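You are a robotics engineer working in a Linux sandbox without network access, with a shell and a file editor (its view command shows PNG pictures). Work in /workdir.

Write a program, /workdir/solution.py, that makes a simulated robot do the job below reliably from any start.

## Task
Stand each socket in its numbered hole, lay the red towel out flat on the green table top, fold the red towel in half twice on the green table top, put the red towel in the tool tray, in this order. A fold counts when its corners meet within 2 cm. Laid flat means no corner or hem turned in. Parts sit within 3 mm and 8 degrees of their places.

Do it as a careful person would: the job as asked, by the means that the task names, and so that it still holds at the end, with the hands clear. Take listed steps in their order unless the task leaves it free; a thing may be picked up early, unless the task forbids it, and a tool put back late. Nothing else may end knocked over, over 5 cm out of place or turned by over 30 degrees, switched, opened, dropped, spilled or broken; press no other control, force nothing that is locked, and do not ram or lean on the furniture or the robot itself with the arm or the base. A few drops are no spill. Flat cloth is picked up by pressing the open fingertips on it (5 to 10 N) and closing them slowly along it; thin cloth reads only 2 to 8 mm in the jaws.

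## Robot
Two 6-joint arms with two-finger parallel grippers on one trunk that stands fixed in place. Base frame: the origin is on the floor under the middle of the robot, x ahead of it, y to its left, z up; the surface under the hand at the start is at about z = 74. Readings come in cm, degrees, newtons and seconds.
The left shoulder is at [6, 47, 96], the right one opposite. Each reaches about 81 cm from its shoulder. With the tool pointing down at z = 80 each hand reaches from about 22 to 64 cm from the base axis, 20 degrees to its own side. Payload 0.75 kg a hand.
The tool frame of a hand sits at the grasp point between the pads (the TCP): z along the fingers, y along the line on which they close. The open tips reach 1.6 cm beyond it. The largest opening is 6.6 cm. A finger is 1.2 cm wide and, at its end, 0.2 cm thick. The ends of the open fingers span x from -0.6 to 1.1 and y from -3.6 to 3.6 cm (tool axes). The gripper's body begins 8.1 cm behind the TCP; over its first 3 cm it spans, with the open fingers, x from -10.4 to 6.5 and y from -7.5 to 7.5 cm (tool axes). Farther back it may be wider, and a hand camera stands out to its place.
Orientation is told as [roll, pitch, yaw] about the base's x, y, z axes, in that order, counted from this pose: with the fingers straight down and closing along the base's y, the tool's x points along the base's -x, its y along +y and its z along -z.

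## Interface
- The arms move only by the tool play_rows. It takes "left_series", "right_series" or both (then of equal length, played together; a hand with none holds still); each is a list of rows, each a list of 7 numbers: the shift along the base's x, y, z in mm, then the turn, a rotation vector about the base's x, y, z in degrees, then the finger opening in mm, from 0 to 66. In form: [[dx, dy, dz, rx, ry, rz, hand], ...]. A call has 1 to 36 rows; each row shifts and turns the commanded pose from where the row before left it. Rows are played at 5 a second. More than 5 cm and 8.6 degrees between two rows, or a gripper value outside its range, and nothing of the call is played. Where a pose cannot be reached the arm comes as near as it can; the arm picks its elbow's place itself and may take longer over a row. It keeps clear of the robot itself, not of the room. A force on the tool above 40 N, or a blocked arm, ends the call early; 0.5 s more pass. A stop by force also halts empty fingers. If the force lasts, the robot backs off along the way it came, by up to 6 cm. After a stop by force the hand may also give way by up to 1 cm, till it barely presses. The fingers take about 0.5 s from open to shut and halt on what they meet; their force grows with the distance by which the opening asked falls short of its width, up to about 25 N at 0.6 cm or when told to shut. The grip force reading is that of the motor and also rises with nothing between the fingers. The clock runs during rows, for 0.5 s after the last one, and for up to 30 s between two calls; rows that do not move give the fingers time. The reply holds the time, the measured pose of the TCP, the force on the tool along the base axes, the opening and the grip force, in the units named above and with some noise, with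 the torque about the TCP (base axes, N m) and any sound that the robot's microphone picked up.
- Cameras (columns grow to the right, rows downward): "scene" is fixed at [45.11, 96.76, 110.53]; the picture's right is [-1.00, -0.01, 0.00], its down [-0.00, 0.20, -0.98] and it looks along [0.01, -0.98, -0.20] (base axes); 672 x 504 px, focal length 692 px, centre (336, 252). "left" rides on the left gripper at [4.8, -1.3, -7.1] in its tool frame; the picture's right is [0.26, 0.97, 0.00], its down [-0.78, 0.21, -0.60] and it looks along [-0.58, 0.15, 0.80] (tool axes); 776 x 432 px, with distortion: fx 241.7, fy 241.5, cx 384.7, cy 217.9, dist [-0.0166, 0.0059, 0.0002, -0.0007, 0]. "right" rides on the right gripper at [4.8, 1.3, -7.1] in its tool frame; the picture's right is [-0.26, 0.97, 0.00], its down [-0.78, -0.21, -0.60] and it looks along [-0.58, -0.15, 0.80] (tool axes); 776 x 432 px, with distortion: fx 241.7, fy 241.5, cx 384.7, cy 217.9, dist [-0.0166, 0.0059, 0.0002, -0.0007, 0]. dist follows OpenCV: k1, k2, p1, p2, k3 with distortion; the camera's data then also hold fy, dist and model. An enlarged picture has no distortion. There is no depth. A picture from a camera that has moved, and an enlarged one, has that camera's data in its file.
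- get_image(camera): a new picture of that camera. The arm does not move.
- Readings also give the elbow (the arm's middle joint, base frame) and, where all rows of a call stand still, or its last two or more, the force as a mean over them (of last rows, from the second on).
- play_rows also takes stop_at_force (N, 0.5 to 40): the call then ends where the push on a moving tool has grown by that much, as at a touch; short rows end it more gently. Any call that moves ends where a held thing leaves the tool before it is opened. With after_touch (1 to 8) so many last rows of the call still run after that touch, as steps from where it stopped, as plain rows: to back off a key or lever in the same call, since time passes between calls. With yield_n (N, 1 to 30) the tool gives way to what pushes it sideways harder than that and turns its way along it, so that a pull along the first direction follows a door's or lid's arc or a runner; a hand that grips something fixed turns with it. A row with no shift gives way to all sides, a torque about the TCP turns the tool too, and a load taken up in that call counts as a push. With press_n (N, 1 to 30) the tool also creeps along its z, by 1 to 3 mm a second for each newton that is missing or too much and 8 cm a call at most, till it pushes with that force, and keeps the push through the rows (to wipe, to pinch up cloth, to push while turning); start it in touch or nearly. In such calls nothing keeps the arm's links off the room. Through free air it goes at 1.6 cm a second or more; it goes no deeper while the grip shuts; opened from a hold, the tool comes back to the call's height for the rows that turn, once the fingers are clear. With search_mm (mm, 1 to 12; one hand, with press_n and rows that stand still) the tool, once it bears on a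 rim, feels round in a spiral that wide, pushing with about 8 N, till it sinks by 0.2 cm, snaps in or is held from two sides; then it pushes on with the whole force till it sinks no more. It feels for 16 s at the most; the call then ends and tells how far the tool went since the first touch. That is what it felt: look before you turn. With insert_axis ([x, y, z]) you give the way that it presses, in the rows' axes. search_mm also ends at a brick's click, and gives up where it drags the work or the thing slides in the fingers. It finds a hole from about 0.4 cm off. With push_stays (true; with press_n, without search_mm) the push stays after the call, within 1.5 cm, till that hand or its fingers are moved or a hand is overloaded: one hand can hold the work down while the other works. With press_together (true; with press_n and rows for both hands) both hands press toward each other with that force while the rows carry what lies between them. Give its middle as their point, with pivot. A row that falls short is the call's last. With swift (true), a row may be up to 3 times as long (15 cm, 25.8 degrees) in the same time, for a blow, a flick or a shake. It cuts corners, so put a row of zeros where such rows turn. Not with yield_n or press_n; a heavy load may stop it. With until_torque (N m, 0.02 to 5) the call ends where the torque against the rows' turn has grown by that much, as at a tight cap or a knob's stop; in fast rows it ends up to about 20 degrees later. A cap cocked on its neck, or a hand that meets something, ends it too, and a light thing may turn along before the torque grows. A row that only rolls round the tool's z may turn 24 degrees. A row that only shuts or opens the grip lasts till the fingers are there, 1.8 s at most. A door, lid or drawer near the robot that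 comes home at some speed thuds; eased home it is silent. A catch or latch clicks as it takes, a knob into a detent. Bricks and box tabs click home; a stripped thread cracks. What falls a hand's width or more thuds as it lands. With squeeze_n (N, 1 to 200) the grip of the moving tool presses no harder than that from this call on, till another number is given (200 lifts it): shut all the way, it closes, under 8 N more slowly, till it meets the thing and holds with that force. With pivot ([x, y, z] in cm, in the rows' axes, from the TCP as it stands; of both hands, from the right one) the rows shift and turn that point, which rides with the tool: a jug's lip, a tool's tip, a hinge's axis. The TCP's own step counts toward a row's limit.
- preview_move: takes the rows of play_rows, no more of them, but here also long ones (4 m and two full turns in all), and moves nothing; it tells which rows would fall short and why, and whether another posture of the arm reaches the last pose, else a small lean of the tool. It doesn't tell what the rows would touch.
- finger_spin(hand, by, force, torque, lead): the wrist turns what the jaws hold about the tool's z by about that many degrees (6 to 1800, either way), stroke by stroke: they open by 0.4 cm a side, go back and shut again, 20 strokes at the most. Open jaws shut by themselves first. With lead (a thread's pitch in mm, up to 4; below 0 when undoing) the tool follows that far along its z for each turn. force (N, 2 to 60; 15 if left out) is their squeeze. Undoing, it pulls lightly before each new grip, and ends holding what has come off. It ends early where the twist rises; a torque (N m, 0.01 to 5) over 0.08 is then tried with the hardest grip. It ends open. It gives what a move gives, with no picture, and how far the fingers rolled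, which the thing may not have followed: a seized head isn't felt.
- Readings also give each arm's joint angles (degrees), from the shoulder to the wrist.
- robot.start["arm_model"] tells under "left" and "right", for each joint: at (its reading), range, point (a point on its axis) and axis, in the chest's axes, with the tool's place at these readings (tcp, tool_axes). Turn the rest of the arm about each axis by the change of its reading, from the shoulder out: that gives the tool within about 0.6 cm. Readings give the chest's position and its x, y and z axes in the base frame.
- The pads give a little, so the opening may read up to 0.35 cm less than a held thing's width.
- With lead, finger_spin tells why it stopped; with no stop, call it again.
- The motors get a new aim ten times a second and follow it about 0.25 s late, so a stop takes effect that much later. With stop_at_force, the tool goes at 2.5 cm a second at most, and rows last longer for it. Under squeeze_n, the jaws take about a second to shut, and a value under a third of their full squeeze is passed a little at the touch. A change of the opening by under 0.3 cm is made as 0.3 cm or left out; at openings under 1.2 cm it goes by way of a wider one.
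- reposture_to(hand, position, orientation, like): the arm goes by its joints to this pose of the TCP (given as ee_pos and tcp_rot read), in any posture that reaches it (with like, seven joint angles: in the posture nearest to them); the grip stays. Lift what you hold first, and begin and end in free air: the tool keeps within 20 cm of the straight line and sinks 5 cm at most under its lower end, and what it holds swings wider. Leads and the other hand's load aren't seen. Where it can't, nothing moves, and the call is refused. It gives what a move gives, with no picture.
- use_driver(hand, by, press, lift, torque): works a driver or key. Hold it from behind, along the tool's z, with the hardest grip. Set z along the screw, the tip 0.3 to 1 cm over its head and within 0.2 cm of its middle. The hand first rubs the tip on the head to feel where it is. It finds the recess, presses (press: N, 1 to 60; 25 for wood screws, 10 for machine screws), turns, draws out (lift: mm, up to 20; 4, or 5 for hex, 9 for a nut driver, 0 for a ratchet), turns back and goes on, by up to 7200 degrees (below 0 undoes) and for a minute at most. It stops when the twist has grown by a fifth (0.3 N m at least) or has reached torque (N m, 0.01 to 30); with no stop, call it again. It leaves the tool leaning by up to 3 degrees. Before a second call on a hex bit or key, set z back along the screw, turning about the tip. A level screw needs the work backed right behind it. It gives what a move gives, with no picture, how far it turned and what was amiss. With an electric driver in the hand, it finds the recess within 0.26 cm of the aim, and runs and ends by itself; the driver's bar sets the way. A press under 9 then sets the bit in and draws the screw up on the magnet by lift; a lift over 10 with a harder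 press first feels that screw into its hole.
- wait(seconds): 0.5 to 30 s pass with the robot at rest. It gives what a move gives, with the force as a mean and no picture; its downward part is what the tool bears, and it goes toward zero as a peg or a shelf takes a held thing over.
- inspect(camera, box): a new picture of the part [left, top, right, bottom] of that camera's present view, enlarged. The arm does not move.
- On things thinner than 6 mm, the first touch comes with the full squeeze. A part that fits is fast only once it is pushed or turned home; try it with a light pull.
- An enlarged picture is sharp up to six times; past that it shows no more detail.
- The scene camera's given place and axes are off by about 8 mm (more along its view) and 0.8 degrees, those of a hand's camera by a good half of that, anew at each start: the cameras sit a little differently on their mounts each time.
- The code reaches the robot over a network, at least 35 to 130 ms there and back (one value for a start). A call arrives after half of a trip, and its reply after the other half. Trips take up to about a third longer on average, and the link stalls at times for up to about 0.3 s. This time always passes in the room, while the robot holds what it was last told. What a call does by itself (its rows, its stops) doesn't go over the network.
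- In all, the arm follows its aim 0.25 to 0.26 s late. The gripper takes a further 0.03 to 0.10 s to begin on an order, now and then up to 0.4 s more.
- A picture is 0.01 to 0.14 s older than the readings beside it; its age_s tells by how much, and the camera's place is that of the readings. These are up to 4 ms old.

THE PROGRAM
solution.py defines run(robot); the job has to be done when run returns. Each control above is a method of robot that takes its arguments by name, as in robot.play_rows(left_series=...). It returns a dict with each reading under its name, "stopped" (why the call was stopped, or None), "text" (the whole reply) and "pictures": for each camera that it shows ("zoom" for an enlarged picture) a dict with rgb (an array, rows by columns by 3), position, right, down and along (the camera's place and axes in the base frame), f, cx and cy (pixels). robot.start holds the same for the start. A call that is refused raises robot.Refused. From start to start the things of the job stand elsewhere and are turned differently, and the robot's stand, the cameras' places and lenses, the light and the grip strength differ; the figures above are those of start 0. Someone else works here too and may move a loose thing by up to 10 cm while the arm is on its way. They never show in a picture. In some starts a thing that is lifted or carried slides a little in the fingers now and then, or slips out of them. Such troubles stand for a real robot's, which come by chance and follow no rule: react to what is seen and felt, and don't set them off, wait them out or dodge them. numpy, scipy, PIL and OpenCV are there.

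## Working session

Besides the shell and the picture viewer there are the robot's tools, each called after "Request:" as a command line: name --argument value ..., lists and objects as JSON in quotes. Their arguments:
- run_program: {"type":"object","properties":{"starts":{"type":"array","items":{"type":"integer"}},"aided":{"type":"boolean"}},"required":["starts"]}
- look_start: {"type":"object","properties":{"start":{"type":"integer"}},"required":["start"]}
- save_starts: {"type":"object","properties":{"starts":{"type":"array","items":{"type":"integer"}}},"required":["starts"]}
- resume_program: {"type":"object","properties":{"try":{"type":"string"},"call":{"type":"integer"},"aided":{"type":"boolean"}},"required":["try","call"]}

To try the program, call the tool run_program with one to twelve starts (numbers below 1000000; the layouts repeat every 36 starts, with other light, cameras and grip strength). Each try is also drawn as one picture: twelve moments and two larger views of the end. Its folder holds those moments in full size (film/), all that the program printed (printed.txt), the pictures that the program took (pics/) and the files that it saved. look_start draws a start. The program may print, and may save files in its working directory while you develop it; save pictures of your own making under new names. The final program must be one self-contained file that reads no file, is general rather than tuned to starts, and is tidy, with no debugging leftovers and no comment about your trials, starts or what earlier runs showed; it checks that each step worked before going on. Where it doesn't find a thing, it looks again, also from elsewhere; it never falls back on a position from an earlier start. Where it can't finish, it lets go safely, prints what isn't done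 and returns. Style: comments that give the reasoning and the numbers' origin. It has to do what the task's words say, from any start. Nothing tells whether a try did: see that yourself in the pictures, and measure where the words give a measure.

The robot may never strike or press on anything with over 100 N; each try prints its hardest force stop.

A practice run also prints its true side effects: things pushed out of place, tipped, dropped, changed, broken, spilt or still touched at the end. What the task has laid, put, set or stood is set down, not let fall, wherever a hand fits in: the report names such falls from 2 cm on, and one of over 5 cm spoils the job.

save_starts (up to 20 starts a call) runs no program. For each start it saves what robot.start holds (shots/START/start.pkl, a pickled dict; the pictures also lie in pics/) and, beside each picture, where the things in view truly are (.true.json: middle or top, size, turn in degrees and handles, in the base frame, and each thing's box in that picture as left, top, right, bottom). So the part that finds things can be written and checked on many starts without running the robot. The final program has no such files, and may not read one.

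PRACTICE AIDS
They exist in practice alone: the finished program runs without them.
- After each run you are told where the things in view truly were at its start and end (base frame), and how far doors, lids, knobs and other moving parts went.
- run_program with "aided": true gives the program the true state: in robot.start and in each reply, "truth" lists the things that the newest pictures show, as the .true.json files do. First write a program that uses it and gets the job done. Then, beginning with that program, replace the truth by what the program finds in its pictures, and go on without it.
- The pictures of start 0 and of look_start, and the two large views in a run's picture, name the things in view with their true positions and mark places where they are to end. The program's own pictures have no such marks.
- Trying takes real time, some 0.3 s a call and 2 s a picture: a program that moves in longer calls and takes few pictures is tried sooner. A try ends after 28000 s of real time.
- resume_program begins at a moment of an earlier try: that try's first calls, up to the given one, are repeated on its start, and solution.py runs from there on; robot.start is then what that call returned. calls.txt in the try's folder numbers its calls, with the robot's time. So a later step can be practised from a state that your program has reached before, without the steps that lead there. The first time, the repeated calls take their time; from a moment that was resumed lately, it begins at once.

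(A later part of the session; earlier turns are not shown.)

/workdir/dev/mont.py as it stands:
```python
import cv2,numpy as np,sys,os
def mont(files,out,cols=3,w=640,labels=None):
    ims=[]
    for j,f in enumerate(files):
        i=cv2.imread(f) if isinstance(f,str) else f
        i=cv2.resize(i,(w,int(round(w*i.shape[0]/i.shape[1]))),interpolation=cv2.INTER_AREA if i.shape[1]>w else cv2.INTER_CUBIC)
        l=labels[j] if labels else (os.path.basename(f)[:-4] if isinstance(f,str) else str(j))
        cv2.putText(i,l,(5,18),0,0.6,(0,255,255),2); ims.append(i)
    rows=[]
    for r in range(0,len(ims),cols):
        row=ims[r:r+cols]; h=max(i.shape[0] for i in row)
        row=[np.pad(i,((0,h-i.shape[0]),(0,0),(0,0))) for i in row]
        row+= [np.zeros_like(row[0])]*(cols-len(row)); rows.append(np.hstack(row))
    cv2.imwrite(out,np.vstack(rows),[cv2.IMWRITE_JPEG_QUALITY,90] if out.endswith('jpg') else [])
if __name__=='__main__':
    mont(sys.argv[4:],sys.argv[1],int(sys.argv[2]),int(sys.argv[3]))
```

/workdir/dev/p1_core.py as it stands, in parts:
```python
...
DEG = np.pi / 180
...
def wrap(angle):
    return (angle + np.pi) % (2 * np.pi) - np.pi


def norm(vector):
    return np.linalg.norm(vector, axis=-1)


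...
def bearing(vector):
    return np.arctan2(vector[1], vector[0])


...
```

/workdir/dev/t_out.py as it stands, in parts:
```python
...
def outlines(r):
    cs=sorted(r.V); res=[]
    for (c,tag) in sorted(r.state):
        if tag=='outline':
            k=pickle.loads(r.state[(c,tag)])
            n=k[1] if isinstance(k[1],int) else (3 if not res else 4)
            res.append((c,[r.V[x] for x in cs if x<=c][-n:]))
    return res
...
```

```bash
cd /workdir/dev; for s in 0 1 2 5 8 11; do echo "=== $s"; grep -E "MODE|OUTLINE|CHOSEN|FLAT|FOLD|STOW|MEET|eased|STOPPED|KEY|Trace|pinch " ../runs/018_start$s/notes.txt | cut -c1-200; done
```

```text
=== 0
[c18 t23 w58] MODE 5.50
[c24 t36 w72] OUTLINE area 368 middle [ 58.69 -22.88] [24.72 25.27] [10.6  23.76] [0.2  2.08 0.82 3.02]
[c31 t49 w108] pinch ('right', -5, 0, 0.62, 0.32, 24.4)
[c46 t73 w173] OUTLINE area 500 middle [45.22  1.24] [24.04 24.01] [17.91 27.73] [1.64 1.61 1.62 2.82]
[c46 t73 w173] CHOSEN 0.44 [58.98  8.95] 0.88 3 [37.84 -7.89] 0.83 1 best 0.44
[c52 t85 w207] pinch ('left', -59, 30, 0.3, 0.27, 3.0) ('right', 5, 30, 0.3, 0.27, 2.8)
[c67 t108 w282] eased 39.01 45.87 0.27 0.27
[c81 t133 w343] OUTLINE area 670 middle [53.82 -1.53] [ 0.82 26.74] [44.16 52.15] [5.34 6.15 0.42 1.9 ]
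[c81 t133 w343] CHOSEN 1.72 [58.97 23.23] 0.89 3 [38.61 -9.22] 0.75 0 best 1.72
[c86 t144 w362] KEY left hand out of reach, approached as far as the arm can row 5 (row 5: joint 2 at its end (1 is at the shoulder); short by 0.4 cm and 0.0 degrees)
[c87 t146 w368] pinch ('left', 6, 5, 2.05, 0.35, 5.5) ('right', 101, 0, 1.86, 0.0, 0.0)
[c101 t166 w412] OUTLINE area 637 middle [55.29  3.42] [13.64 25.09] [27.32 43.56] [0.02 3.22 0.59 1.31]
[c101 t166 w412] CHOSEN 0.75 [59.21 25.09] 0.43 3 [ 67.79 -10.35] 0.24 None best 0.75
[c107 t178 w447] pinch ('left', 3, 5, 0.65, 0.35, 25.1) ('right', 47, 35, 0.32, 0.32, 6.7)
[c112 t186 w498] eased 27.24 36.78 0.35 0.32
[c126 t212 w633] OUTLINE area 670 middle [53.41 -1.06] [22.59 24.04] [23.42 48.96] [0.79 5.91 0.64 0.84]
[c126 t212 w633] CHOSEN 0.73 [43.42 10.37] 0.81 2 [38.8  -9.85] 0.62 0 best 0.73
[c132 t225 w666] pinch ('left', -101, 20, 0.65, 0.19, 25.4) ('right', 103, 20, 0.24, 0.22, 4.3)
[c135 t232 w689] STOPPED stopped in row 4 (right hand): the held thing left the tool; the commanded pose is now the measured one
[c136 t232 w693] eased 19.27 22.38 0.19 0.05
[c150 t254 w769] OUTLINE area 247 middle [49.7  11.06] [16.28 18.67] [16.21 16.62] [0.7  1.61 5.24 1.45]
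[c150 t254 w769] CHOSEN 0.17 [48.   22.33] 0.34 None [49.41 -0.09] 0.32 None best 0.17
[c156 t268 w816] pinch ('left', -133, 30, 0.41, 0.38, 4.9) ('right', 27, 30, 0.59, 0.35, 24.7)
[c161 t277 w848] eased 18.28 23.18 0.38 0.35
[c167 t293 w915] KEY right hand out of reach, approached as far as the arm can row 1 (row 1: the arm can't take that pose from this posture; short by 0.7 cm and 1.0 degrees)
[c175 t303 w936] OUTLINE area 345 middle [46.02 -2.09] [16.73 19.45] [25.21 26.79] [ 0.18  1.72  0.11 10.76]
[c175 t303 w937] CHOSEN 0.35 [42.39 14.2 ] 0.45 2 [35.53 -6.45] 0.21 None best 0.35
[c181 t315 w979] pinch ('left', -11, 30, 0.65, 0.43, 24.6) ('right', 77, 30, 0.43, 0.3, 2.7)
[c189 t328 w1022] eased 24.04 30.98 0.43 0.30
[c193 t341 w1071] KEY right hand out of reach, approached as far as the arm can row 6 (row 6: the arm can't take that pose from this posture; short by 0.4 cm and 2.0 degrees)
[c194 t342 w1075] KEY right hand out of reach, approached as far as the arm can row 2 (row 2: the arm can't take that pose from this posture; short by 0.3 cm and 2.0 degrees)
[c195 t343 w1080] KEY right hand out of reach, approached as far as the arm can row 2 (row 2: the arm can't take that pose from this posture; short by 0.8 cm and 0.0 degrees)
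[c197 t346 w1085] KEY right hand out of reach, approached as far as the arm can row 2 (row 2: joint 4 at its end (1 is at the shoulder); short by 1.7 cm and 4.0 degrees)
[c198 t347 w1086] KEY right hand out of reach, approached as far as the arm can row 1 (row 1: joint 4, 6 at its end (1 is at the shoulder); short by 1.5 cm and 1.0 degrees)
[c201 t349 w1091] KEY right hand out of reach, approached as far as the arm can row 7 (row 7: joint 4 at its end (1 is at the shoulder); short by 1.8 cm and 5.0 degrees)
[c203 t349 w1095] OUTLINE area 401 middle [44.65 -3.81] [12.52 20.04] [32.1  37.24] [0.14 7.06 2.49 4.77]
[c203 t349 w1095] CHOSEN 0.42 [41.21 17.1 ] 0.67 None [53.45 -4.16] 0.21 None best 0.42
[c209 t361 w1123] pinch ('left', 39, 0, 0.41, 0.38, 25.1) ('right', -39, 10, 0.35, 0.35, 25.1)
[c216 t372 w1167] eased 26.22 34.65 0.38 0.35
[c225 t394 w1246] KEY right hand out of reach, approached as far as the arm can row 5 (row 5: joint 4 at its end (1 is at the shoulder); short by 0.7 cm and 4.0 degrees)
[c228 t395 w1249] KEY right hand out of reach, approached as far as the arm can row 4 (row 4: joint 4 at its end (1 is at the shoulder); short by 0.9 cm and 3.0 degrees)
[c230 t395 w1252] OUTLINE area 550 middle [55.58  1.62] [19.53 14.32] [30.98 39.  ] [2.74 1.33 4.38 0.08]
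=== 1
[c18 t23 w54] MODE 5.50
[c24 t36 w73] OUTLINE area 321 middle [ 50.24 -16.11] [20.52 24.97] [15.99 13.93] [0.13 0.7  3.05 1.07]
[c31 t50 w110] pinch ('right', -1, 0, 0.38, 0.38, 10.0)
[c46 t72 w186] OUTLINE area 408 middle [44.24  2.9 ] [21.45 21.06] [22.26 17.65] [1.63 0.66 2.72 1.75]
[c46 t72 w186] CHOSEN 0.35 [57.15  9.82] 0.86 3 [34.97 -7.58] 0.51 1 best 0.35
[c52 t84 w224] pinch ('left', -59, 30, 0.24, 0.24, 26.6) ('right', -21, 30, 0.27, 0.26, 8.6)
[c65 t105 w296] eased 34.65 44.16 0.22 0.27
[c79 t130 w367] OUTLINE area 627 middle [50.53 -1.47] [24.07 23.56] [21.17 49.1 ] [0.71 4.09 0.33 1.85]
[c79 t130 w367] CHOSEN 1.39 [53.64 22.73] 0.87 3 [ 37.46 -10.85] 0.78 0 best 1.39
[c85 t143 w399] pinch ('left', 12, 0, 0.32, 0.32, 26.9) ('right', 101, 0, 0.0, 0.0, 15.5)
[c99 t163 w453] OUTLINE area 616 middle [51.54 -0.46] [28.35 21.87] [17.08 49.48] [0.9  5.57 0.83 1.88]
[c99 t163 w453] CHOSEN 1.05 [53.84 22.74] 0.97 3 [39.84 -9.94] 0.59 0 best 1.06
[c105 t176 w490] pinch ('left', 6, 0, 0.3, 0.3, 26.9) ('right', 102, 0, 0.26, 0.26, 4.6)
[c111 t186 w543] eased 29.13 36.98 0.30 0.19
[c113 t195 w606] STOPPED stopped in row 24 (right hand): the held thing left the tool; the commanded pose is now the measured one
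[c127 t215 w695] OUTLINE area 794 middle [42.85  1.84] [20.36 27.09] [33.62 39.55] [4.19 2.72 1.27 1.79]
[c127 t215 w695] CHOSEN 1.84 [42.23 23.52] 0.95 2 [ 59.89 -10.84] 0.82 1 best 1.84
[c133 t227 w727] pinch ('left', -11, 0, 0.19, 0.0, 21.7) ('right', 63, 15, 0.27, 0.27, 26.8)
[c147 t246 w795] OUTLINE area 788 middle [45.93 -1.75] [28.82 24.66] [35.52 35.99] [ 2.88 11.11  1.43  5.14]
[c147 t246 w795] CHOSEN 0.84 [34.45 16.66] 0.89 3 [ 37.53 -18.32] 0.27 0 best 0.84
[c153 t258 w833] pinch ('left', 33, 0, 0.32, 0.3, 26.8) ('right', -37, 0, 0.32, 0.19, 26.9)
[c159 t268 w891] eased 26.25 35.09 0.30 0.19
[c173 t295 w989] OUTLINE area 887 middle [40.06 -0.83] [17.87 30.99] [38.2  38.32] [1.18 2.84 1.12 1.97]
[c173 t295 w989] CHOSEN 1.34 [41.9  21.44] 0.74 2 [ 56.8  -14.02] 0.65 1 best 1.34
[c179 t306 w1015] pinch ('left', -14, 0, 0.0, 0.0, 0.0) ('right', 56, 0, 0.27, 0.27, 27.0)
[c193 t325 w1054] OUTLINE area 845 middle [42.86 -3.72] [26.71 25.17] [38.42 35.39] [1.41 8.22 0.87 5.05]
[c193 t325 w1054] CHOSEN 0.86 [29.97 14.32] 0.67 3 [ 34.77 -23.32] 0.77 0 best 0.86
[c199 t339 w1081] pinch ('left', -129, 0, 0.35, 0.34, 8.7) ('right', -30, 0, 0.24, 0.22, 3.7)
[c204 t348 w1109] STOPPED stopped in row 4 (right hand): the held thing left the tool; the commanded pose is now the measured one
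[c205 t349 w1112] eased 32.00 40.37 0.34 0.08
[c219 t372 w1173] OUTLINE area 331 middle [49.08 13.26] [16.16 16.88] [24.31 20.87] [5.47 1.54 0.55 0.48]
[c219 t372 w1173] CHOSEN 0.75 [48.58 26.05] 0.52 None [38.81  4.55] 0.90 0 best 0.75
[c225 t386 w1210] pinch ('left', -140, 30, 0.48, 0.3, 4.2) ('right', 93, 30, 0.26, 0.26, 11.2)
[c236 t404 w1261] STOPPED stopped in row 4 (left hand): the held thing left the tool; the commanded pose is now the measured one
[c237 t405 w1263] eased 33.65 38.64 0.00 0.26
[c251 t427 w1317] OUTLINE area 296 middle [ 45.5  -10.94] [23.38 11.38] [16.44 35.72] [3.23 3.63 1.42 0.58]
=== 2
[c18 t23 w59] MODE 6.30
[c24 t36 w72] OUTLINE area 338 middle [ 51.  -16.1] [24.03 14.01] [33.84 24.29] [13.62  2.35  2.81  4.15]
[c31 t50 w110] pinch ('right', 9, 0, 0.73, 0.7, 7.1)
[c46 t72 w174] OUTLINE area 478 middle [43.78  2.58] [19.9  27.08] [25.31 23.95] [7.48 3.98 2.51 0.6 ]
[c46 t72 w174] CHOSEN 0.47 [54.14 13.88] 0.73 3 [ 47.08 -13.09] 0.98 2 best 0.47
[c52 t83 w206] pinch ('left', -36, 20, 0.23, 0.23, 33.2) ('right', 22, 20, 0.23, 0.23, 33.5)
[c58 t93 w244] eased 19.88 30.47 0.23 0.23
[c72 t119 w316] OUTLINE area 877 middle [48.22  1.7 ] [35.39 34.76] [22.14 29.57] [2.06 1.62 0.45 0.27]
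[c72 t119 w316] CHOSEN 1.36 [30.6  -8.85] 0.82 None [ 64.77 -14.47] 0.52 2 best 1.36
[c78 t131 w339] pinch ('left', -42, 20, 0.18, 0.18, 32.8) ('right', 37, 25, 0.26, 0.26, 7.4)
[c84 t141 w371] eased 29.23 37.23 0.18 0.26
[c98 t168 w450] OUTLINE area 969 middle [43.71 -2.02] [24.64 25.92] [37.54 38.17] [0.4  0.29 0.17 0.86]
[c98 t168 w450] CHOSEN 2.18 [56.91 16.73] 0.79 None [ 57.88 -19.76] 0.98 3 best 2.18
[c104 t180 w484] pinch ('left', -46, 0, 0.3, 0.26, 7.6) ('right', 58, 0, 0.26, 0.26, 5.6)
[c109 t188 w522] eased 28.84 36.46 0.26 0.26
[c123 t212 w625] OUTLINE area 1005 middle [46.66  3.79] [17.31 29.91] [38.89 40.95] [0.37 0.13 0.33 1.42]
[c123 t212 w625] CHOSEN 2.25 [38.43 25.62] 0.62 1 [ 30.29 -12.05] 0.94 2 best 2.25
[c129 t227 w667] pinch ('left', 30, 0, 0.23, 0.23, 33.0) ('right', 122, 0, 0.32, 0.23, 33.0)
[c134 t236 w701] eased 28.47 37.54 0.23 0.23
[c148 t262 w793] OUTLINE area 1126 middle [42.1  -0.95] [27.52 29.73] [39.34 39.67] [0.17 0.84 0.35 0.75]
[c148 t262 w793] CHOSEN 1.76 [54.75 18.39] 0.44 0 [ 56.77 -20.36] 0.97 3 best 1.76
[c154 t273 w820] pinch ('left', -42, 0, 0.26, 0.26, 33.1) ('right', 49, 0, 0.29, 0.29, 3.7)
[c159 t281 w846] eased 29.24 37.98 0.24 0.29
[c173 t305 w912] OUTLINE area 1128 middle [44.19  1.43] [27.52 29.84] [39.22 39.94] [0.22 0.32 0.62 0.74]
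[c173 t305 w912] CHOSEN 2.24 [31.54 22.32] 0.87 1 [ 28.75 -16.29] 0.65 2 best 2.24
[c179 t318 w936] pinch ('left', 38, 0, 0.3, 0.27, 4.3) ('right', 124, 0, 0.23, 0.23, 33.0)
[c183 t325 w962] eased 28.03 36.50 0.27 0.23
[c197 t351 w1030] OUTLINE area 1157 middle [42.37  0.39] [29.42 29.22] [39.35 39.69] [0.06 0.17 0.28 0.38]
[c197 t351 w1030] FLAT
[c197 t351 w1030] FOLD1 w 5.20 edge True
[c203 t369 w1063] pinch ('left', -92, 0, 0.32, 0.29, 4.8) ('right', 87, 0, 0.16, 0.0, 26.0)
[c217 t387 w1093] OUTLINE area 1143 middle [43.29  0.71] [29.23 29.57] [38.48 39.68] [0.37 0.58 0.53 0.55]
[c217 t387 w1093] MEET fold1 a [28.1  2.1] [29.4  1.5] b [-3.1 38.9] [-1.8 38.3] max 48.25 z [74.4 75.  74.1 74.6]
=== 5
[c18 t23 w58] MODE 6.30
[c24 t36 w71] OUTLINE area 373 middle [ 47.79 -17.63] [16.74 21.3 ] [19.42 27.17] [3.27 2.98 1.53 3.17]
[c31 t49 w109] pinch ('right', 11, 0, 0.39, 0.39, 5.8)
[c46 t72 w175] OUTLINE area 426 middle [42.46  3.88] [17.86 25.87] [22.94 23.57] [3.03 0.44 0.84 3.58]
[c46 t72 w175] CHOSEN 0.38 [57.74  7.31] 0.49 3 [ 40.15 -10.24] 0.92 2 best 0.38
[c52 t84 w209] pinch ('left', -73, 30, 0.23, 0.23, 10.8) ('right', 0, 30, 0.28, 0.28, 8.7)
[c57 t92 w243] eased 17.88 27.60 0.23 0.25
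[c71 t118 w315] OUTLINE area 824 middle [47.43  3.4 ] [36.41 34.99] [19.86 29.19] [2.41 1.56 0.06 1.21]
[c71 t118 w315] CHOSEN 1.03 [62.96 12.79] 0.07 None [27.19 13.37] 0.82 0 best 1.03
[c77 t130 w339] pinch ('left', -71, 20, 0.21, 0.21, 32.9) ('right', 57, 20, 0.23, 0.23, 33.0)
[c83 t142 w394] eased 25.18 36.42 0.23 0.23
[c97 t168 w487] OUTLINE area 1125 middle [41.27  2.01] [28.87 29.05] [39.53 38.58] [2.13 0.06 0.51 0.05]
[c97 t168 w487] CHOSEN 2.93 [55.55 21.64] 0.99 2 [ 55.93 -16.72] 0.97 1 best 2.93
[c103 t180 w518] pinch ('left', -45, 0, 0.21, 0.21, 33.0) ('right', 46, 0, 0.28, 0.25, 6.6)
[c108 t188 w571] eased 28.14 36.94 0.21 0.25
[c122 t212 w691] OUTLINE area 1144 middle [44.16  0.85] [29.26 28.94] [39.32 39.3 ] [0.63 0.38 0.33 0.  ]
[c122 t212 w691] FLAT
[c122 t212 w691] FOLD1 w 6.40 edge True
[c128 t230 w747] pinch ('left', -89, 0, 0.3, 0.3, 6.0) ('right', 90, 0, 0.3, 0.28, 5.6)
[c141 t252 w822] OUTLINE area 580 middle [36.75 -1.18] [14.62 14.9 ] [39.71 38.99] [0.83 0.   0.72 0.06]
[c141 t252 w822] MEET fold1 a [-0.5  0.4] [ 0.  -0.4] b [ -0.3 -38.9] [  0.2 -39.7] max 39.70 z [74.1 74.1 74.1 74.3]
[c141 t252 w822] FOLD2 edge True
[c148 t265 w857] pinch ('right', 0, 0, 0.9, 0.39, 8.4)
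[c162 t290 w935] OUTLINE area 295 middle [ 39.55 -10.58] [19.53 20.57] [15.11 14.71] [0.38 0.96 0.69 0.67]
[c162 t290 w935] MEET fold2 a [ 0.7 -1.2] [ 1.5 -0.4] b [-0.7 -0.2] [0.1 0.6] max 1.72 z [74.1 74.2 74.2 74.5]
[c162 t290 w935] STOW f 3.00 ridge [46.73 -9.95] far edge [ 49.64 -10.65]
[c183 t329 w1034] OUTLINE area 302 middle [ 44.2  -11.68] [16.49 14.43] [20.38 19.46] [1.45 0.77 0.18 0.14]
[c183 t329 w1034] MEET stow a [-0.2 -0.3] [-1.2 -2.3] b [1.7 1.5] [ 0.7 -0.5] max 2.62 z [74.1 74.2 74.1 74.1]
[c183 t329 w1034] CHOSEN 0.58 [52.82 -3.59] 0.48 None [ 36.23 -20.99] 0.69 None best 0.58
[c189 t343 w1070] pinch ('left', -54, 30, 0.32, 0.32, 7.1) ('right', 86, 30, 0.46, 0.46, 32.7)
[c193 t350 w1096] eased 15.48 21.10 0.32 0.46
[c207 t377 w1184] OUTLINE area 309 middle [52.41  2.12] [16.15 23.08] [19.97 19.81] [1.81 0.94 5.21 4.5 ]
[c207 t377 w1184] CHOSEN 0.59 [49.36 11.65] 0.76 2 [54.99 -7.8 ] 0.18 None best 0.59
[c212 t388 w1209] KEY left hand out of reach, approached as far as the arm can row 4 (row 4: joint 2 at its end (1 is at the shoulder); short by 0.3 cm and 0.0 degrees)
[c213 t390 w1217] pinch ('left', -107, 30, 2.94, 0.44, 10.0) ('right', 40, 30, 3.06, 0.62, 11.7)
[c216 t396 w1237] eased 14.05 17.35 0.32 0.62
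[c224 t415 w1316] KEY right hand out of reach, approached as far as the arm can row 4 (row 4: joint 4 at its end (1 is at the shoulder); short by 0.2 cm and 4.0 degrees)
[c225 t416 w1317] KEY right hand out of reach, approached as far as the arm can row 4 (row 4: joint 4 at its end (1 is at the shoulder); short by 0.8 cm and 4.0 degrees)
[c228 t418 w1321] KEY right hand out of reach, approached as far as the arm can row 3 (row 3: joint 4 at its end (1 is at the shoulder); short by 0.4 cm and 4.0 degrees)
[c230 t418 w1324] OUTLINE area 259 middle [40.42 -3.21] [12.74 10.65] [23.3  22.48] [1.02 0.54 0.86 2.4 ]
=== 8
[c18 t23 w58] MODE 6.30
[c24 t36 w71] OUTLINE area 331 middle [ 48.04 -17.2 ] [16.93 19.06] [19.67 24.74] [0.85 2.63 2.63 4.58]
[c31 t50 w97] pinch ('right', -7, 0, 0.36, 0.34, 6.4)
[c46 t72 w152] OUTLINE area 590 middle [46.82 -7.87] [28.64 19.89] [35.8  30.05] [5.27 0.34 8.54 0.48]
[c46 t72 w152] CHOSEN 0.50 [42.18 10.89] 0.73 3 [63.   -7.58] 0.93 2 best 0.58
[c52 t84 w185] pinch ('left', 18, 30, 0.34, 0.34, 5.8) ('right', 69, 30, 0.34, 0.28, 5.1)
[c56 t92 w222] eased 15.98 27.24 0.31 0.25
[c70 t118 w316] OUTLINE area 966 middle [47.87  1.61] [36.47 37.49] [23.47 29.46] [0.16 0.99 0.19 0.77]
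[c70 t118 w316] CHOSEN 2.37 [27.25 -7.55] 0.91 1 [ 63.63 -14.54] 0.70 2 best 2.37
[c76 t130 w342] pinch ('left', -55, 0, 0.25, 0.25, 6.1) ('right', 38, 20, 0.25, 0.25, 6.2)
[c81 t139 w380] eased 27.65 36.88 0.25 0.28
[c95 t166 w465] OUTLINE area 1013 middle [40.93 -0.22] [26.21 25.79] [38.62 39.69] [0.13 1.11 0.24 2.17]
[c95 t166 w465] CHOSEN 1.72 [53.13 19.25] 0.52 None [ 55.68 -16.17] 0.89 3 best 1.72
[c101 t178 w498] pinch ('left', -44, 0, 0.67, 0.34, 21.1) ('right', 74, 0, 0.31, 0.31, 6.0)
[c105 t185 w529] eased 28.25 34.41 0.34 0.31
[c119 t209 w630] OUTLINE area 1018 middle [44.84  2.14] [25.73 26.08] [39.35 39.03] [0.15 0.79 0.48 1.18]
[c119 t209 w630] CHOSEN 2.46 [33.09 22.19] 0.97 1 [ 30.92 -16.6 ] 0.70 2 best 2.46
[c125 t223 w663] pinch ('left', 43, 0, 0.25, 0.25, 20.6) ('right', 131, 0, 0.28, 0.25, 3.7)
[c130 t232 w699] eased 29.82 38.57 0.25 0.25
[c144 t258 w790] OUTLINE area 1146 middle [42.88  0.57] [29.63 28.75] [39.58 39.09] [0.13 0.55 0.44 0.83]
[c144 t258 w790] FLAT
[c144 t258 w790] FOLD1 w 6.40 edge True
[c150 t277 w838] pinch ('left', -89, 0, 0.31, 0.31, 3.7) ('right', 90, 0, 0.25, 0.25, 21.0)
[c163 t298 w913] OUTLINE area 572 middle [36.38 -1.02] [14.76 14.52] [39.15 39.15] [0.67 0.14 0.57 0.17]
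[c163 t298 w913] MEET fold1 a [0.2 0.2] [ 0.7 -0.4] b [-0.4 39.5] [ 0.1 38.9] max 39.50 z [74.1 74.6 74.1 74.1]
[c163 t298 w913] FOLD2 edge False
[c170 t317 w966] pinch ('right', 0, 0, 0.5, 0.42, 4.1)
[c184 t341 w1037] OUTLINE area 327 middle [ 42.37 -10.23] [22.09 20.66] [18.08 14.12] [3.41 0.83 0.19 0.55]
[c184 t341 w1037] MEET fold2 a [-0.4  0.1] [-2.3  4.9] b [-1.9 -6. ] [-3.8 -1.2] max 6.29 z [74.1 74.5 74.2 74.1]
[c184 t341 w1037] STOW f 3.00 ridge [50.26 -9.98] far edge [ 53.18 -10.64]
[c205 t385 w1145] OUTLINE area 276 middle [ 44.54 -11.26] [15.05 13.49] [21.4  19.13] [0.21 4.64 0.66 2.34]
[c205 t385 w1145] MEET stow a [-3.6 -1.1] [ 5.1 -2.3] b [-7.9  3.5] [0.8 2.3] max 8.64 z [74.1 74.6 74.1 74.1]
=== 11
[c18 t23 w54] MODE 5.50
[c24 t36 w73] OUTLINE area 344 middle [ 48.93 -15.58] [21.84 23.16] [17.34 17.2 ] [1.8  1.84 2.2  2.17]
[c31 t50 w105] pinch ('right', -10, 0, 0.68, 0.38, 20.6)
[c46 t73 w171] OUTLINE area 420 middle [47.28  0.78] [22.56 22.87] [32.92 19.18] [ 2.49  1.03 11.46  1.11]
[c46 t73 w171] CHOSEN 0.46 [60.53  6.15] 0.74 3 [ 41.44 -13.37] 0.93 2 best 0.46
[c52 t86 w206] pinch ('left', -85, 30, 0.28, 0.28, 3.8) ('right', -30, 0, 0.24, 0.24, 20.9)
[c58 t96 w251] eased 20.52 29.41 0.28 0.24
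[c72 t123 w328] OUTLINE area 1085 middle [46.24 -0.12] [37.21 37.7 ] [28.96 29.81] [0.03 1.81 0.25 0.79]
[c72 t123 w328] CHOSEN 2.65 [ 28.59 -15.6 ] 0.97 1 [ 64.99 -13.94] 0.83 2 best 2.65
[c78 t135 w352] pinch ('left', -44, 20, 0.28, 0.28, 3.0) ('right', 32, 25, 0.36, 0.2, 21.1)
[c82 t144 w379] eased 28.81 35.54 0.28 0.22
[c96 t171 w459] OUTLINE area 1049 middle [39.88 -1.88] [29.17 25.43] [39.   38.52] [0.01 0.34 2.51 0.49]
[c96 t171 w459] CHOSEN 2.58 [56.74 13.8 ] 0.98 0 [ 49.38 -23.23] 0.77 3 best 2.58
[c102 t183 w487] pinch ('left', -57, 0, 0.28, 0.24, 3.5) ('right', 38, 0, 0.28, 0.28, 3.1)
[c107 t192 w519] STOPPED stopped in row 4 (left hand): the held thing left the tool; the commanded pose is now the measured one
[c108 t193 w524] eased 33.37 40.75 0.08 0.28
[c122 t214 w602] OUTLINE area 335 middle [ 44.67 -11.4 ] [18.64 13.44] [28.32 18.37] [1.46 0.17 2.15 1.66]
[c122 t214 w602] CHOSEN 0.54 [38.95  0.39] 0.34 None [ 39.06 -26.14] 0.54 None best 0.80
[c128 t227 w669] pinch ('left', -112, 30, 0.52, 0.24, 21.4) ('right', -8, 30, 0.88, 0.62, 13.3)
[c141 t247 w767] eased 34.36 40.19 0.24 0.62
[c155 t273 w871] OUTLINE area 441 middle [36.32  0.87] [15.09 10.08] [40.8  37.39] [0.62 0.51 1.86 2.59]
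[c155 t273 w871] CHOSEN 0.79 [44.78 17.05] 0.83 0 [ 36.79 -20.58] 0.13 3 best 0.79
[c161 t284 w904] pinch ('left', -47, 0, 0.28, 0.26, 3.7) ('right', 39, 0, 0.88, 0.74, 17.7)
[c167 t294 w940] eased 32.43 40.27 0.26 0.72
[c181 t319 w1024] OUTLINE area 708 middle [49.8   2.66] [31.22 10.44] [37.31 39.44] [1.52 3.21 1.87 0.58]
[c181 t319 w1025] CHOSEN 0.58 [33.  8.] 0.56 1 [ 54.79 -19.63] 0.22 2 best 0.58
[c186 t329 w1046] KEY right hand out of reach, approached as far as the arm can row 7 (row 7: joint 2 at its end (1 is at the shoulder); short by 0.4 cm and 0.0 degrees)
[c187 t331 w1055] pinch ('left', -98, 0, 0.24, 0.22, 20.8) ('right', -14, 5, 0.5, 0.34, 20.7)
[c192 t340 w1086] eased 27.74 35.03 0.22 0.32
[c206 t367 w1164] OUTLINE area 818 middle [38.16  2.05] [30.73 15.74] [39.7  36.47] [1.04 1.58 1.35 3.73]
[c206 t367 w1164] CHOSEN 0.64 [56.69 12.51] 0.90 0 [ 35.07 -19.07] 0.15 3 best 0.64
[c212 t379 w1187] pinch ('left', -69, 0, 0.28, 0.26, 3.1) ('right', 7, 0, 0.24, 0.24, 20.3)
[c218 t389 w1213] eased 30.52 39.07 0.24 0.24
[c232 t414 w1271] OUTLINE area 747 middle [48.41  0.47] [29.89 12.  ] [39.49 40.07] [0.95 2.63 1.13 2.64]
```

```bash
cd /workdir/dev; cat t_out.py; python3 t_out.py 10 018_start0 018_start2 018_start5 018_start8
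```

```text
from devlib import *
from p4_towel import *
from mont import mont
import sys
def outlines(r):
    cs=sorted(r.V); res=[]
    for (c,tag) in sorted(r.state):
        if tag=='outline':
            k=pickle.loads(r.state[(c,tag)])
            n=k[1] if isinstance(k[1],int) else (3 if not res else 4)
            res.append((c,[r.V[x] for x in cs if x<=c][-n:]))
    return res
def top(views,centre,rad=27,z=74.2,cell=0.1):
    plan=Plan.around(centre,rad,cell); acc=0; W=0
    for v in views:
        cam=v.pose()[0]
        w=v.from_above(plan,z,np.float32(unhidden(v)))*np.exp(-(norm(plan.points-cam[:2])/(cam[2]-z))**2*6)+1e-30
        w=w.astype(np.float64)**4
        acc=acc+v.from_above(plan,z).astype(float)*v.arm.balance*w[...,None]; W=W+w
    im=np.clip(acc/W[...,None],0,255).astype(np.uint8)[::-1,::-1,::-1].copy()
    n=im.shape[0]
    def px(p):
        q=(np.asarray(p)[...,:2]-plan.low)/plan.cell; return (n-1-q[...,::-1]).round().astype(np.int32)
    return im,px
if __name__=='__main__':
    ims=[];lab=[]
    names=sorted(os.path.basename(p) for a in sys.argv[2:] for p in glob.glob('/workdir/runs/'+a+'*'))
    cols=int(sys.argv[1])
    for n in names:
        r=Run(n); row=0
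        for c,views in outlines(r):
            o=Outline(views); im,px=top(views,o.middle)
            cv2.polylines(im,[px(o.line)],True,(255,255,255),1)
            t=r.truth[c].get('red towel')
            if t:
                for i,p in enumerate(t['own_corners']): cv2.putText(im,str(i),tuple(int(a) for a in px(p)+[-7,7]),0,0.8,(255,255,0),2)
            ims.append(im); lab.append('%s c%d a%d'%(n.replace('start',''),c,o.area)); row+=1
        while row%cols: ims.append(np.zeros((540,540,3),np.uint8)); lab.append(''); row+=1
    mont(ims,'/workdir/v/a.jpg',cols,min(400,1600//cols),lab)
```

View /workdir/v/a.jpg

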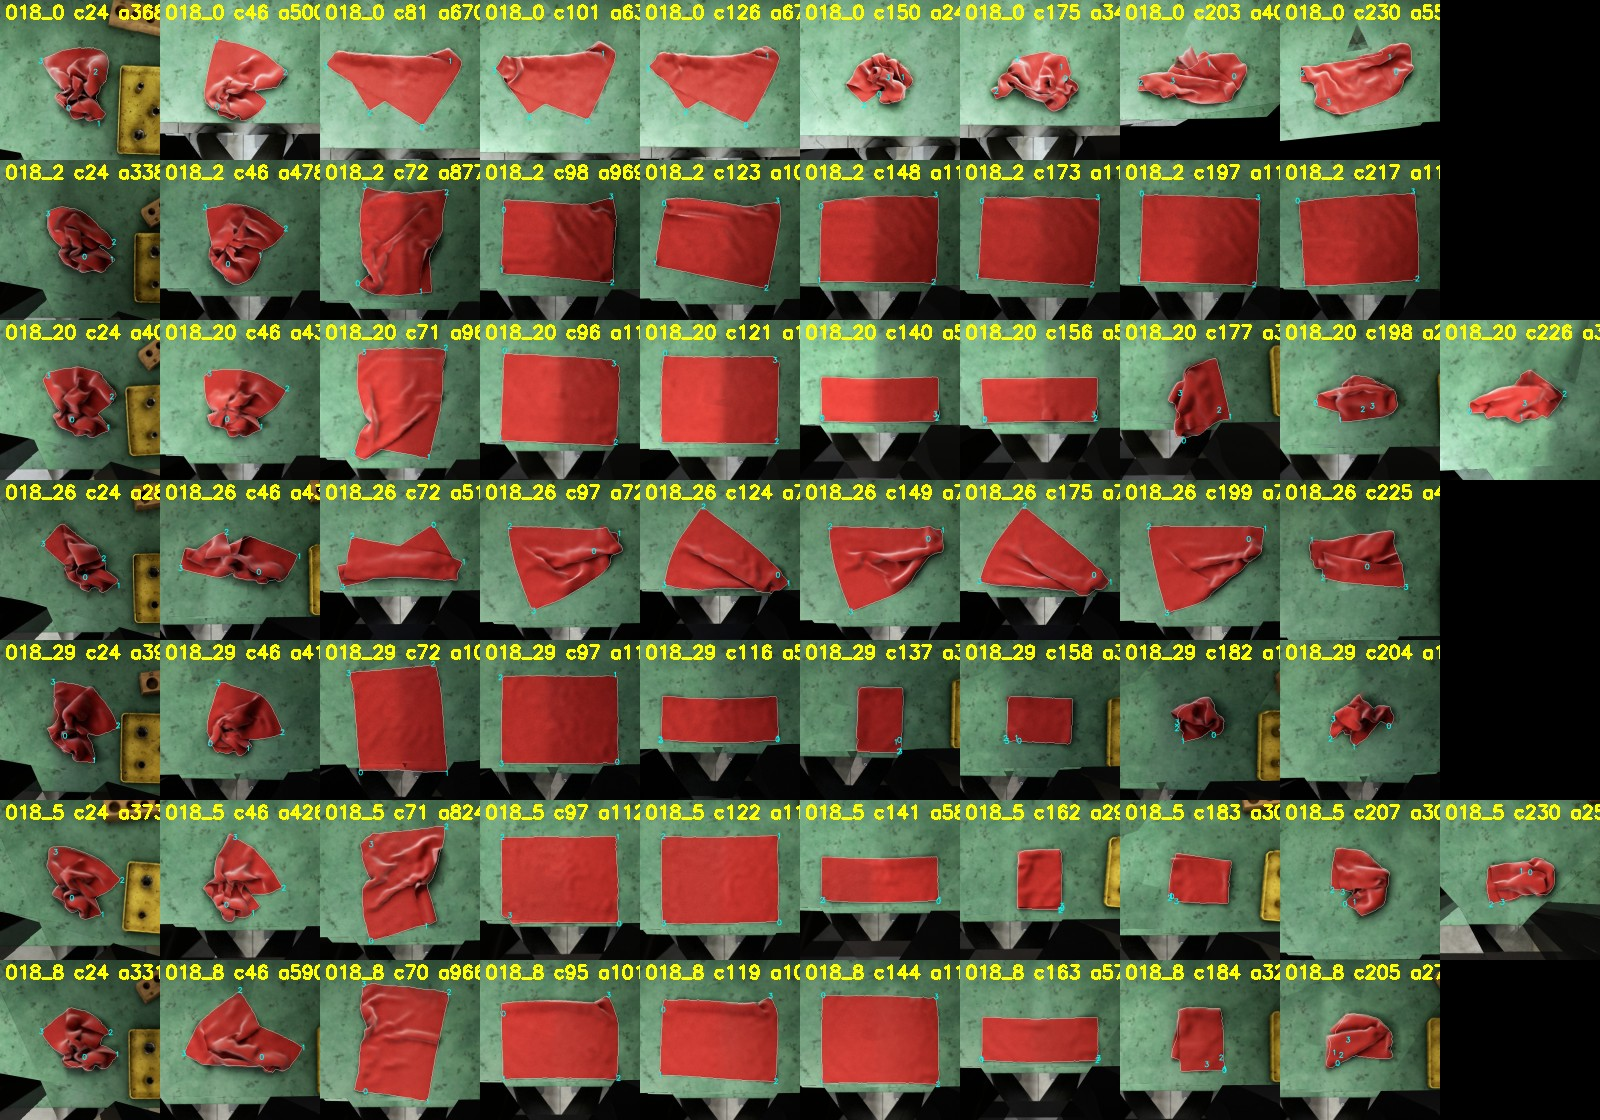

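```bash
cd /workdir/dev; cat > t_seq.py <<'E'
import sys,re,glob,os
for a in sys.argv[1:]:
  for p in sorted(glob.glob('/workdir/runs/'+a), key=lambda p:int(p.split('start')[1])):
    out=[]
    for l in open(p+'/notes.txt'):
        t=l.split('] ',1)[-1].strip(); c=re.match(r'\[c(\d+)',l)
        if t.startswith('MODE'): out.append('M'+t[5:8])
        elif t.startswith('OUTLINE'): out.append('a'+t.split()[2]+'|')
        elif t.startswith('CHOSEN'):
            m=re.findall(r'\] [\d.]+ (\w+)',t); out.append('c%s:'%c.group(1)+''.join(x[0] for x in m))
        elif t.startswith('spread'): out.append('out' if 'True' in t else 'in')
        elif t.startswith('pinch ('):
            v=[float(x) for x in re.findall(r', ([\d.]+), [\d.]+\)',t)]
            if min(v)<0.1: out.append('MISS')
        elif 'left the tool' in t: out.append('SLIP')
        elif t.startswith('STOPPED'): out.append('STOP')
        elif t.startswith('KEY') and (not out or out[-1]!='key'): out.append('key')
        elif t.startswith('eased'): out.append('s'+t.split()[2][:2])
        elif t.startswith('FLAT'): out.append('FLAT@'+re.search(r' t(\d+)',l).group(1))
        elif t.startswith('FOLD') or t.startswith('STOW'): out.append(t[:22])
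        elif t.startswith('MEET'): out.append('MEET '+t.split('max')[0][5:].replace('  ',' '))
        elif 'Traceback' in t: out.append('CRASH')
    print(os.path.basename(p),' '.join(out))
E
python3 t_seq.py '018_*'
```

```text
018_start0 M5.5 a368| a500| c46:31 out s45 a670| c81:30 key MISS a637| c101:3N out s36 a670| c126:20 in SLIP s22 a247| c150:NN in s23 key a345| c175:2N in s30 key a401| c203:NN out s34 key a550|
018_start1 M5.5 a321| a408| c46:31 out s44 a627| c79:30 MISS a616| c99:30 in s36 SLIP a794| c127:21 MISS a788| c147:30 in s35 a887| c173:21 MISS a845| c193:30 in SLIP s40 a331| c219:N0 in SLIP s38 a296|
018_start2 M6.3 a338| a478| c46:32 out s30 a877| c72:N2 in s37 a969| c98:N3 out s36 a1005| c123:12 in s37 a1126| c148:03 out s37 a1128| c173:12 in s36 a1157| FLAT@351 FOLD1 w 5.20 edge True MISS a1143| MEET fold1 a [28.1 2.1] [29.4 1.5] b [-3.1 38.9] [-1.8 38.3] 
018_start5 M6.3 a373| a426| c46:32 out s27 a824| c71:N0 in s36 a1125| c97:21 out s36 a1144| FLAT@212 FOLD1 w 6.40 edge True a580| MEET fold1 a [-0.5 0.4] [ 0. -0.4] b [ -0.3 -38.9] [ 0.2 -39.7]  FOLD2 edge True a295| MEET fold2 a [ 0.7 -1.2] [ 1.5 -0.4] b [-0.7 -0.2] [0.1 0.6]  STOW f 3.00 ridge [46. a302| MEET stow a [-0.2 -0.3] [-1.2 -2.3] b [1.7 1.5] [ 0.7 -0.5]  c183:NN out s21 a309| c207:2N key in s17 key a259|
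018_start8 M6.3 a331| a590| c46:32 out s27 a966| c70:12 in s36 a1013| c95:N3 out s34 a1018| c119:12 in s38 a1146| FLAT@258 FOLD1 w 6.40 edge True a572| MEET fold1 a [0.2 0.2] [ 0.7 -0.4] b [-0.4 39.5] [ 0.1 38.9]  FOLD2 edge False a327| MEET fold2 a [-0.4 0.1] [-2.3 4.9] b [-1.9 -6. ] [-3.8 -1.2]  STOW f 3.00 ridge [50. a276| MEET stow a [-3.6 -1.1] [ 5.1 -2.3] b [-7.9 3.5] [0.8 2.3] 
018_start11 M5.5 a344| a420| c46:32 out s29 a1085| c72:12 in s35 a1049| c96:03 out SLIP s40 a335| c122:NN in s40 a441| c155:03 out s40 a708| c181:12 key in s35 a818| c206:03 out s39 a747|
018_start14 M6.3 a352| MISS a421| c40:N2 key in s25 a724| c67:1N out s35 a782| c93:0N key in s24 STOP a345| c118:0N key out s37 a539| c144:NN out s41 a586| c171:1N in s39 a768| c199:03 out s38 a907|
018_start16 M6.3 a310| a408| c46:31 out s47 a625| c80:N1 out s43 a645| c107:21 in SLIP s38 a194| a188| c156:30 out s39 a631| c191:30 in s38 a1022| c217:21 out s36 a1154|
018_start20 M5.5 a401| a439| c46:32 out s28 a963| c71:12 in s36 a1140| c96:03 out s36 a1144| FLAT@217 FOLD1 w 6.40 edge True a585| MEET fold1 a [ 0.2 -0.1] [1.1 0.7] b [-1.2 38.1] [-0.3 38.9]  FOLD2 edge True SLIP MISS a570| MEET fold2 a [ 0.3 -0.1] [1.2 0.7] b [-1.6 36.6] [-0.7 37.4]  FOLD2 edge True a358| MEET fold2 a [-8.1 15.7] [ 5.7 13.2] b [-16.1 -1.3] [-2.3 -3.8]  STOW f 3.00 ridge [ 45 a284| MEET stow a [5.7 8.3] [ 1.1 -3.2] b [ 1. 19.1] [-3.6 7.6]  c198:0N key in s29 key STOP key STOP a320|
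018_start26 M6.3 a282| a431| c46:31 key in s41 a516| c72:21 out s36 a726| c97:3N in s39 a700| c124:21 out s36 a745| c149:3N key in s39 a715| c175:21 out s35 a781| c199:23 in s28 STOP a457|
018_start29 M6.3 a393| a417| c46:32 out s31 a1018| c72:30 in s32 a1151| FLAT@176 FOLD1 w 6.40 edge True a580| MEET fold1 a [-0.3 0. ] [-0.4 -0.2] b [ 0.4 -39.4] [ 0.3 -39.6]  FOLD2 edge True a329| MEET fold2 a [ 0.7 -1.2] [ 0. -0.4] b [3.9 0.2] [3.2 1. ]  STOW f 3.00 ridge [46. a330| MEET stow a [-1. -1.] [-1. -0.5] b [ 0.1 -4.2] [ 0.1 -3.7]  c158:3N in s19 SLIP a156| a195|
018_start33 M5.5 a333| a415| c46:N2 in s35 key a724| c76:N2 key MISS key a735| c91:N2 key MISS key a734| c106:N2 key MISS key a737| c121:N2 key MISS key a737| c136:N2 key MISS key a735| c151:N2 key MISS key a734| c166:N2 key MISS key a736| c181:N2 key MISS key a734| c196:N2 key MISS key a734| c211:N2 key MISS key a735| c226:N2 key MISS key a735| c241:N2 key MISS key a736| c256:N2 key MISS key a736| c271:N2 key MISS key a735| c286:N2 key MISS key a737|
```

```bash
cd /workdir/dev; sed -i "s#glob.glob('/workdir/runs/'+a+'\*')#glob.glob('/workdir/runs/'+a)#" t_out.py; rm -f /tmp/x; python3 - <<'E'
import re
s=open('t_out.py').read()
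s=s.replace("for c,views in outlines(r):\n            o=","for c,views in outlines(r)[:cols]:\n            o=")
open('t_out.py','w').write(s)
E
python3 t_out.py 8 018_start1 018_start11 018_start14 018_start16 018_start33
```

```text
(no output)
```

View /workdir/v/a.jpg

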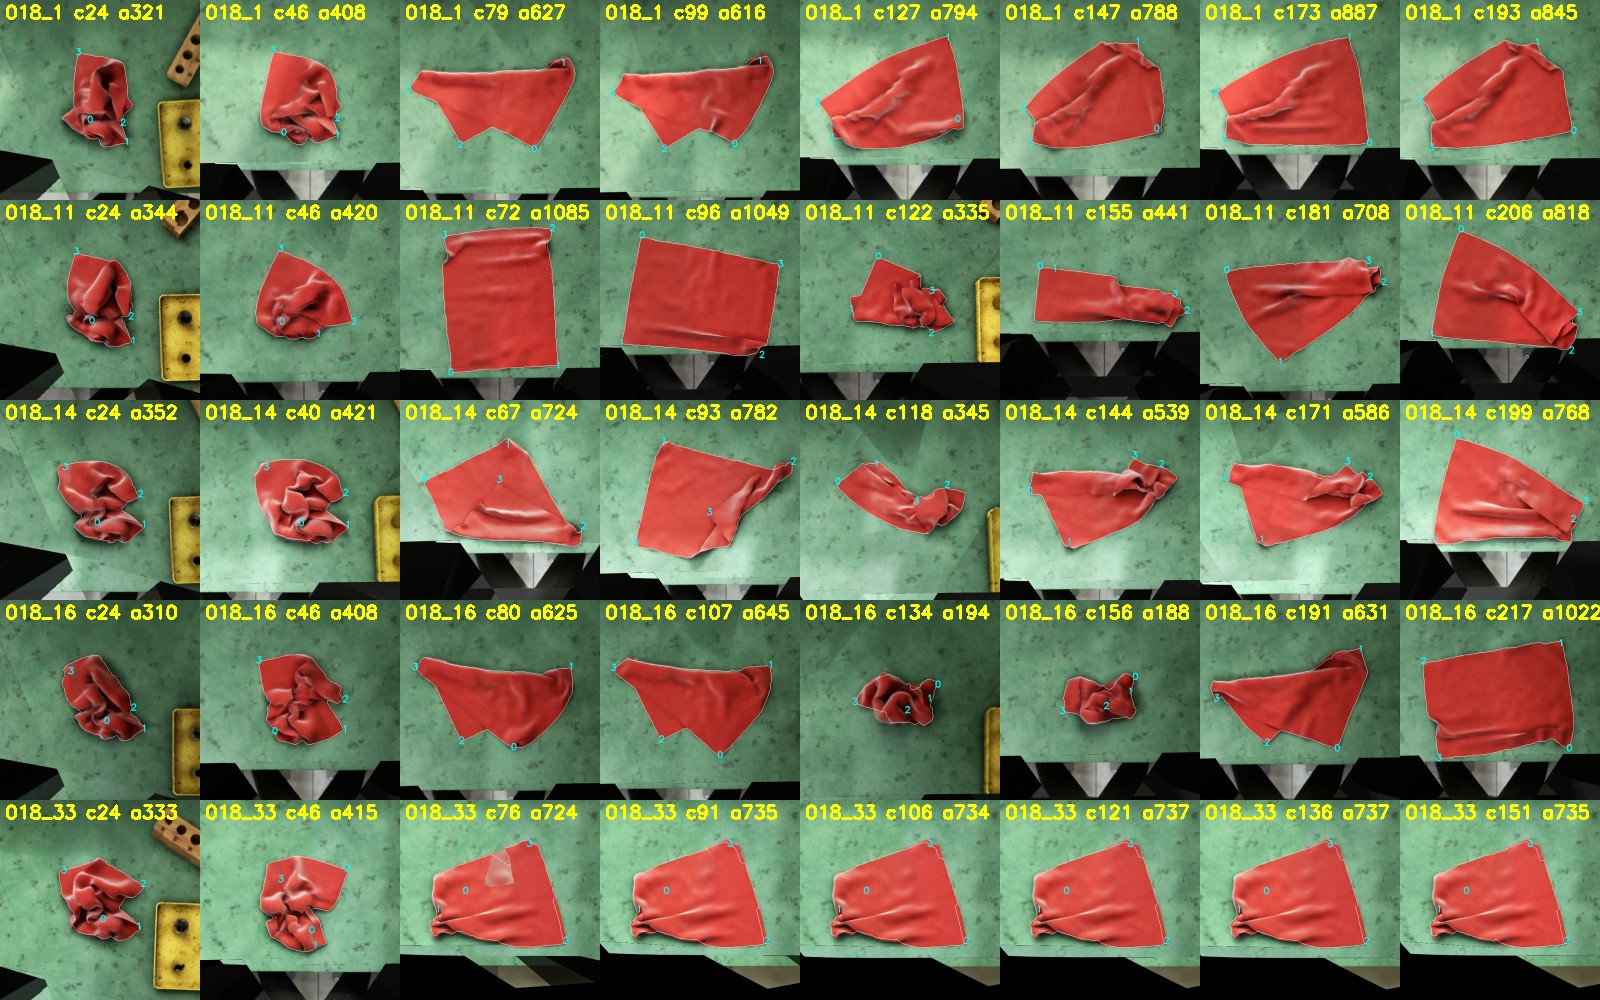

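```bash
cd /workdir/dev; cat devlib.py; cat > t_miss.py <<'E'
from devlib import *
import sys
rows=[]
for a in sys.argv[1:]:
  for p in sorted(glob.glob('/workdir/runs/'+a)):
    st=pickle.load(open(p+'/state.pkl','rb'))
    for (c,tag),v in sorted(st.items()):
        if tag.startswith('grip'):
            g=pickle.loads(v); sh=np.array([6,47 if g['arm']=='left' else -47]); d=g['place']-sh
            sw=wrap(g['heading']-bearing(d))/DEG
            cor=g['before']; i=norm(cor[:,:2]-g['place']).argmin()
            rows.append((os.path.basename(p)[4:],g['call'],g['arm'][0],int(sw),int(norm(d)),g['tilt'],round(g['short'],2),g['off'].round(2),round(g['shuttip'][2]-74,2),g['shut'],g['lifted'],i,round(norm(cor[i,:2]-g['place']),1),round(cor[i,2]-74,1), (g['shutc']-cor)[i].round(1)))
print(len(rows))
for r in rows:
    if r[10]<0.205 and not (r[0]=='start33' and r[1]>100): print(*r)
print('good')
for r in rows[::9]:
    if r[10]>=0.205: print(*r)
E
python3 t_miss.py '018_*'
```

```text
import pickle, numpy as np, cv2, json, glob, os
def loadpic(f):
    d=json.load(open(f[:-4]+'.json')); d={k:(np.array(v,float) if isinstance(v,list) else v) for k,v in d.items()}
    d['rgb']=cv2.imread(f)[:,:,::-1].copy(); return d
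def start(s): return pickle.load(open(f'/workdir/shots/{s}/start.pkl','rb'))
class Fake:
    def __init__(s,st): s.start=st
def true(s):
    th={}
    for c in ('scene','right','left'):
        for t in json.load(open(f'/workdir/shots/{s%36}/pics/000_{c}.true.json'))['things']: th[t['name']]=t
    return th
class Run:
    """Views of a recorded run, keyed by my call number."""
    def __init__(s,name,core=None):
        import p1_core as C
        d='/workdir/runs/'+name; s.d=d
        s.log=pickle.load(open(d+'/log.pkl','rb')); s.state={k:v for k,v in pickle.load(open(d+'/state.pkl','rb')).items()}
        st=s.log[0][2]
        if 'arm_model' not in st or len(st.get('pictures',{}))<3: st=pickle.loads([v for k,v in s.state.items() if k[1]=='start'][0])
        s.rig=C.Rig(Fake(st)); s.V={}; s.truth={}; s.pose={}; T={t['name']:t for t in st.get('truth',[])}
        fs=sorted((f for f in glob.glob(d+'/pics/*.png') if '/000_' not in f),key=lambda f:int(os.path.basename(f).split('_')[0]))
        n=sum(1 for x in s.log[1:] if x[0] in('get_image','inspect')); fs=fs[len(fs)-n:]; s.files={}
        for c,(n,a,r) in enumerate(s.log):
            if c==0: continue
            T=dict(T); T.update({t['name']:t for t in r.get('truth',[])}); s.truth[c]=T
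            if n in('get_image','inspect'):
                f=fs[len(s.files)]; s.files[c]=f
                if a['camera']!='scene': s.V[c]=C.View(loadpic(f),getattr(s.rig,a['camera']))
            elif 'left_ee_pos' in r:
                for arm in s.rig.arms: arm.take(r)
        s.errors()
    def get(s,tag,upto=1e9):
        k=[k for k in s.state if k[1]==tag and k[0]<=upto]
        return pickle.loads(s.state[max(k)]) if k else None
    def errors(s,upto=1e9):
        e=s.get('errors',upto)
        if e is not None:
            for a,x in zip(s.rig.arms,e): a.errors=xTraceback (most recent call last):
  File "/workdir/dev/t_miss.py", line 10, in <module>
    sw=wrap(g['heading']-bearing(d))/DEG
       ^^^^
NameError: name 'wrap' is not defined
```

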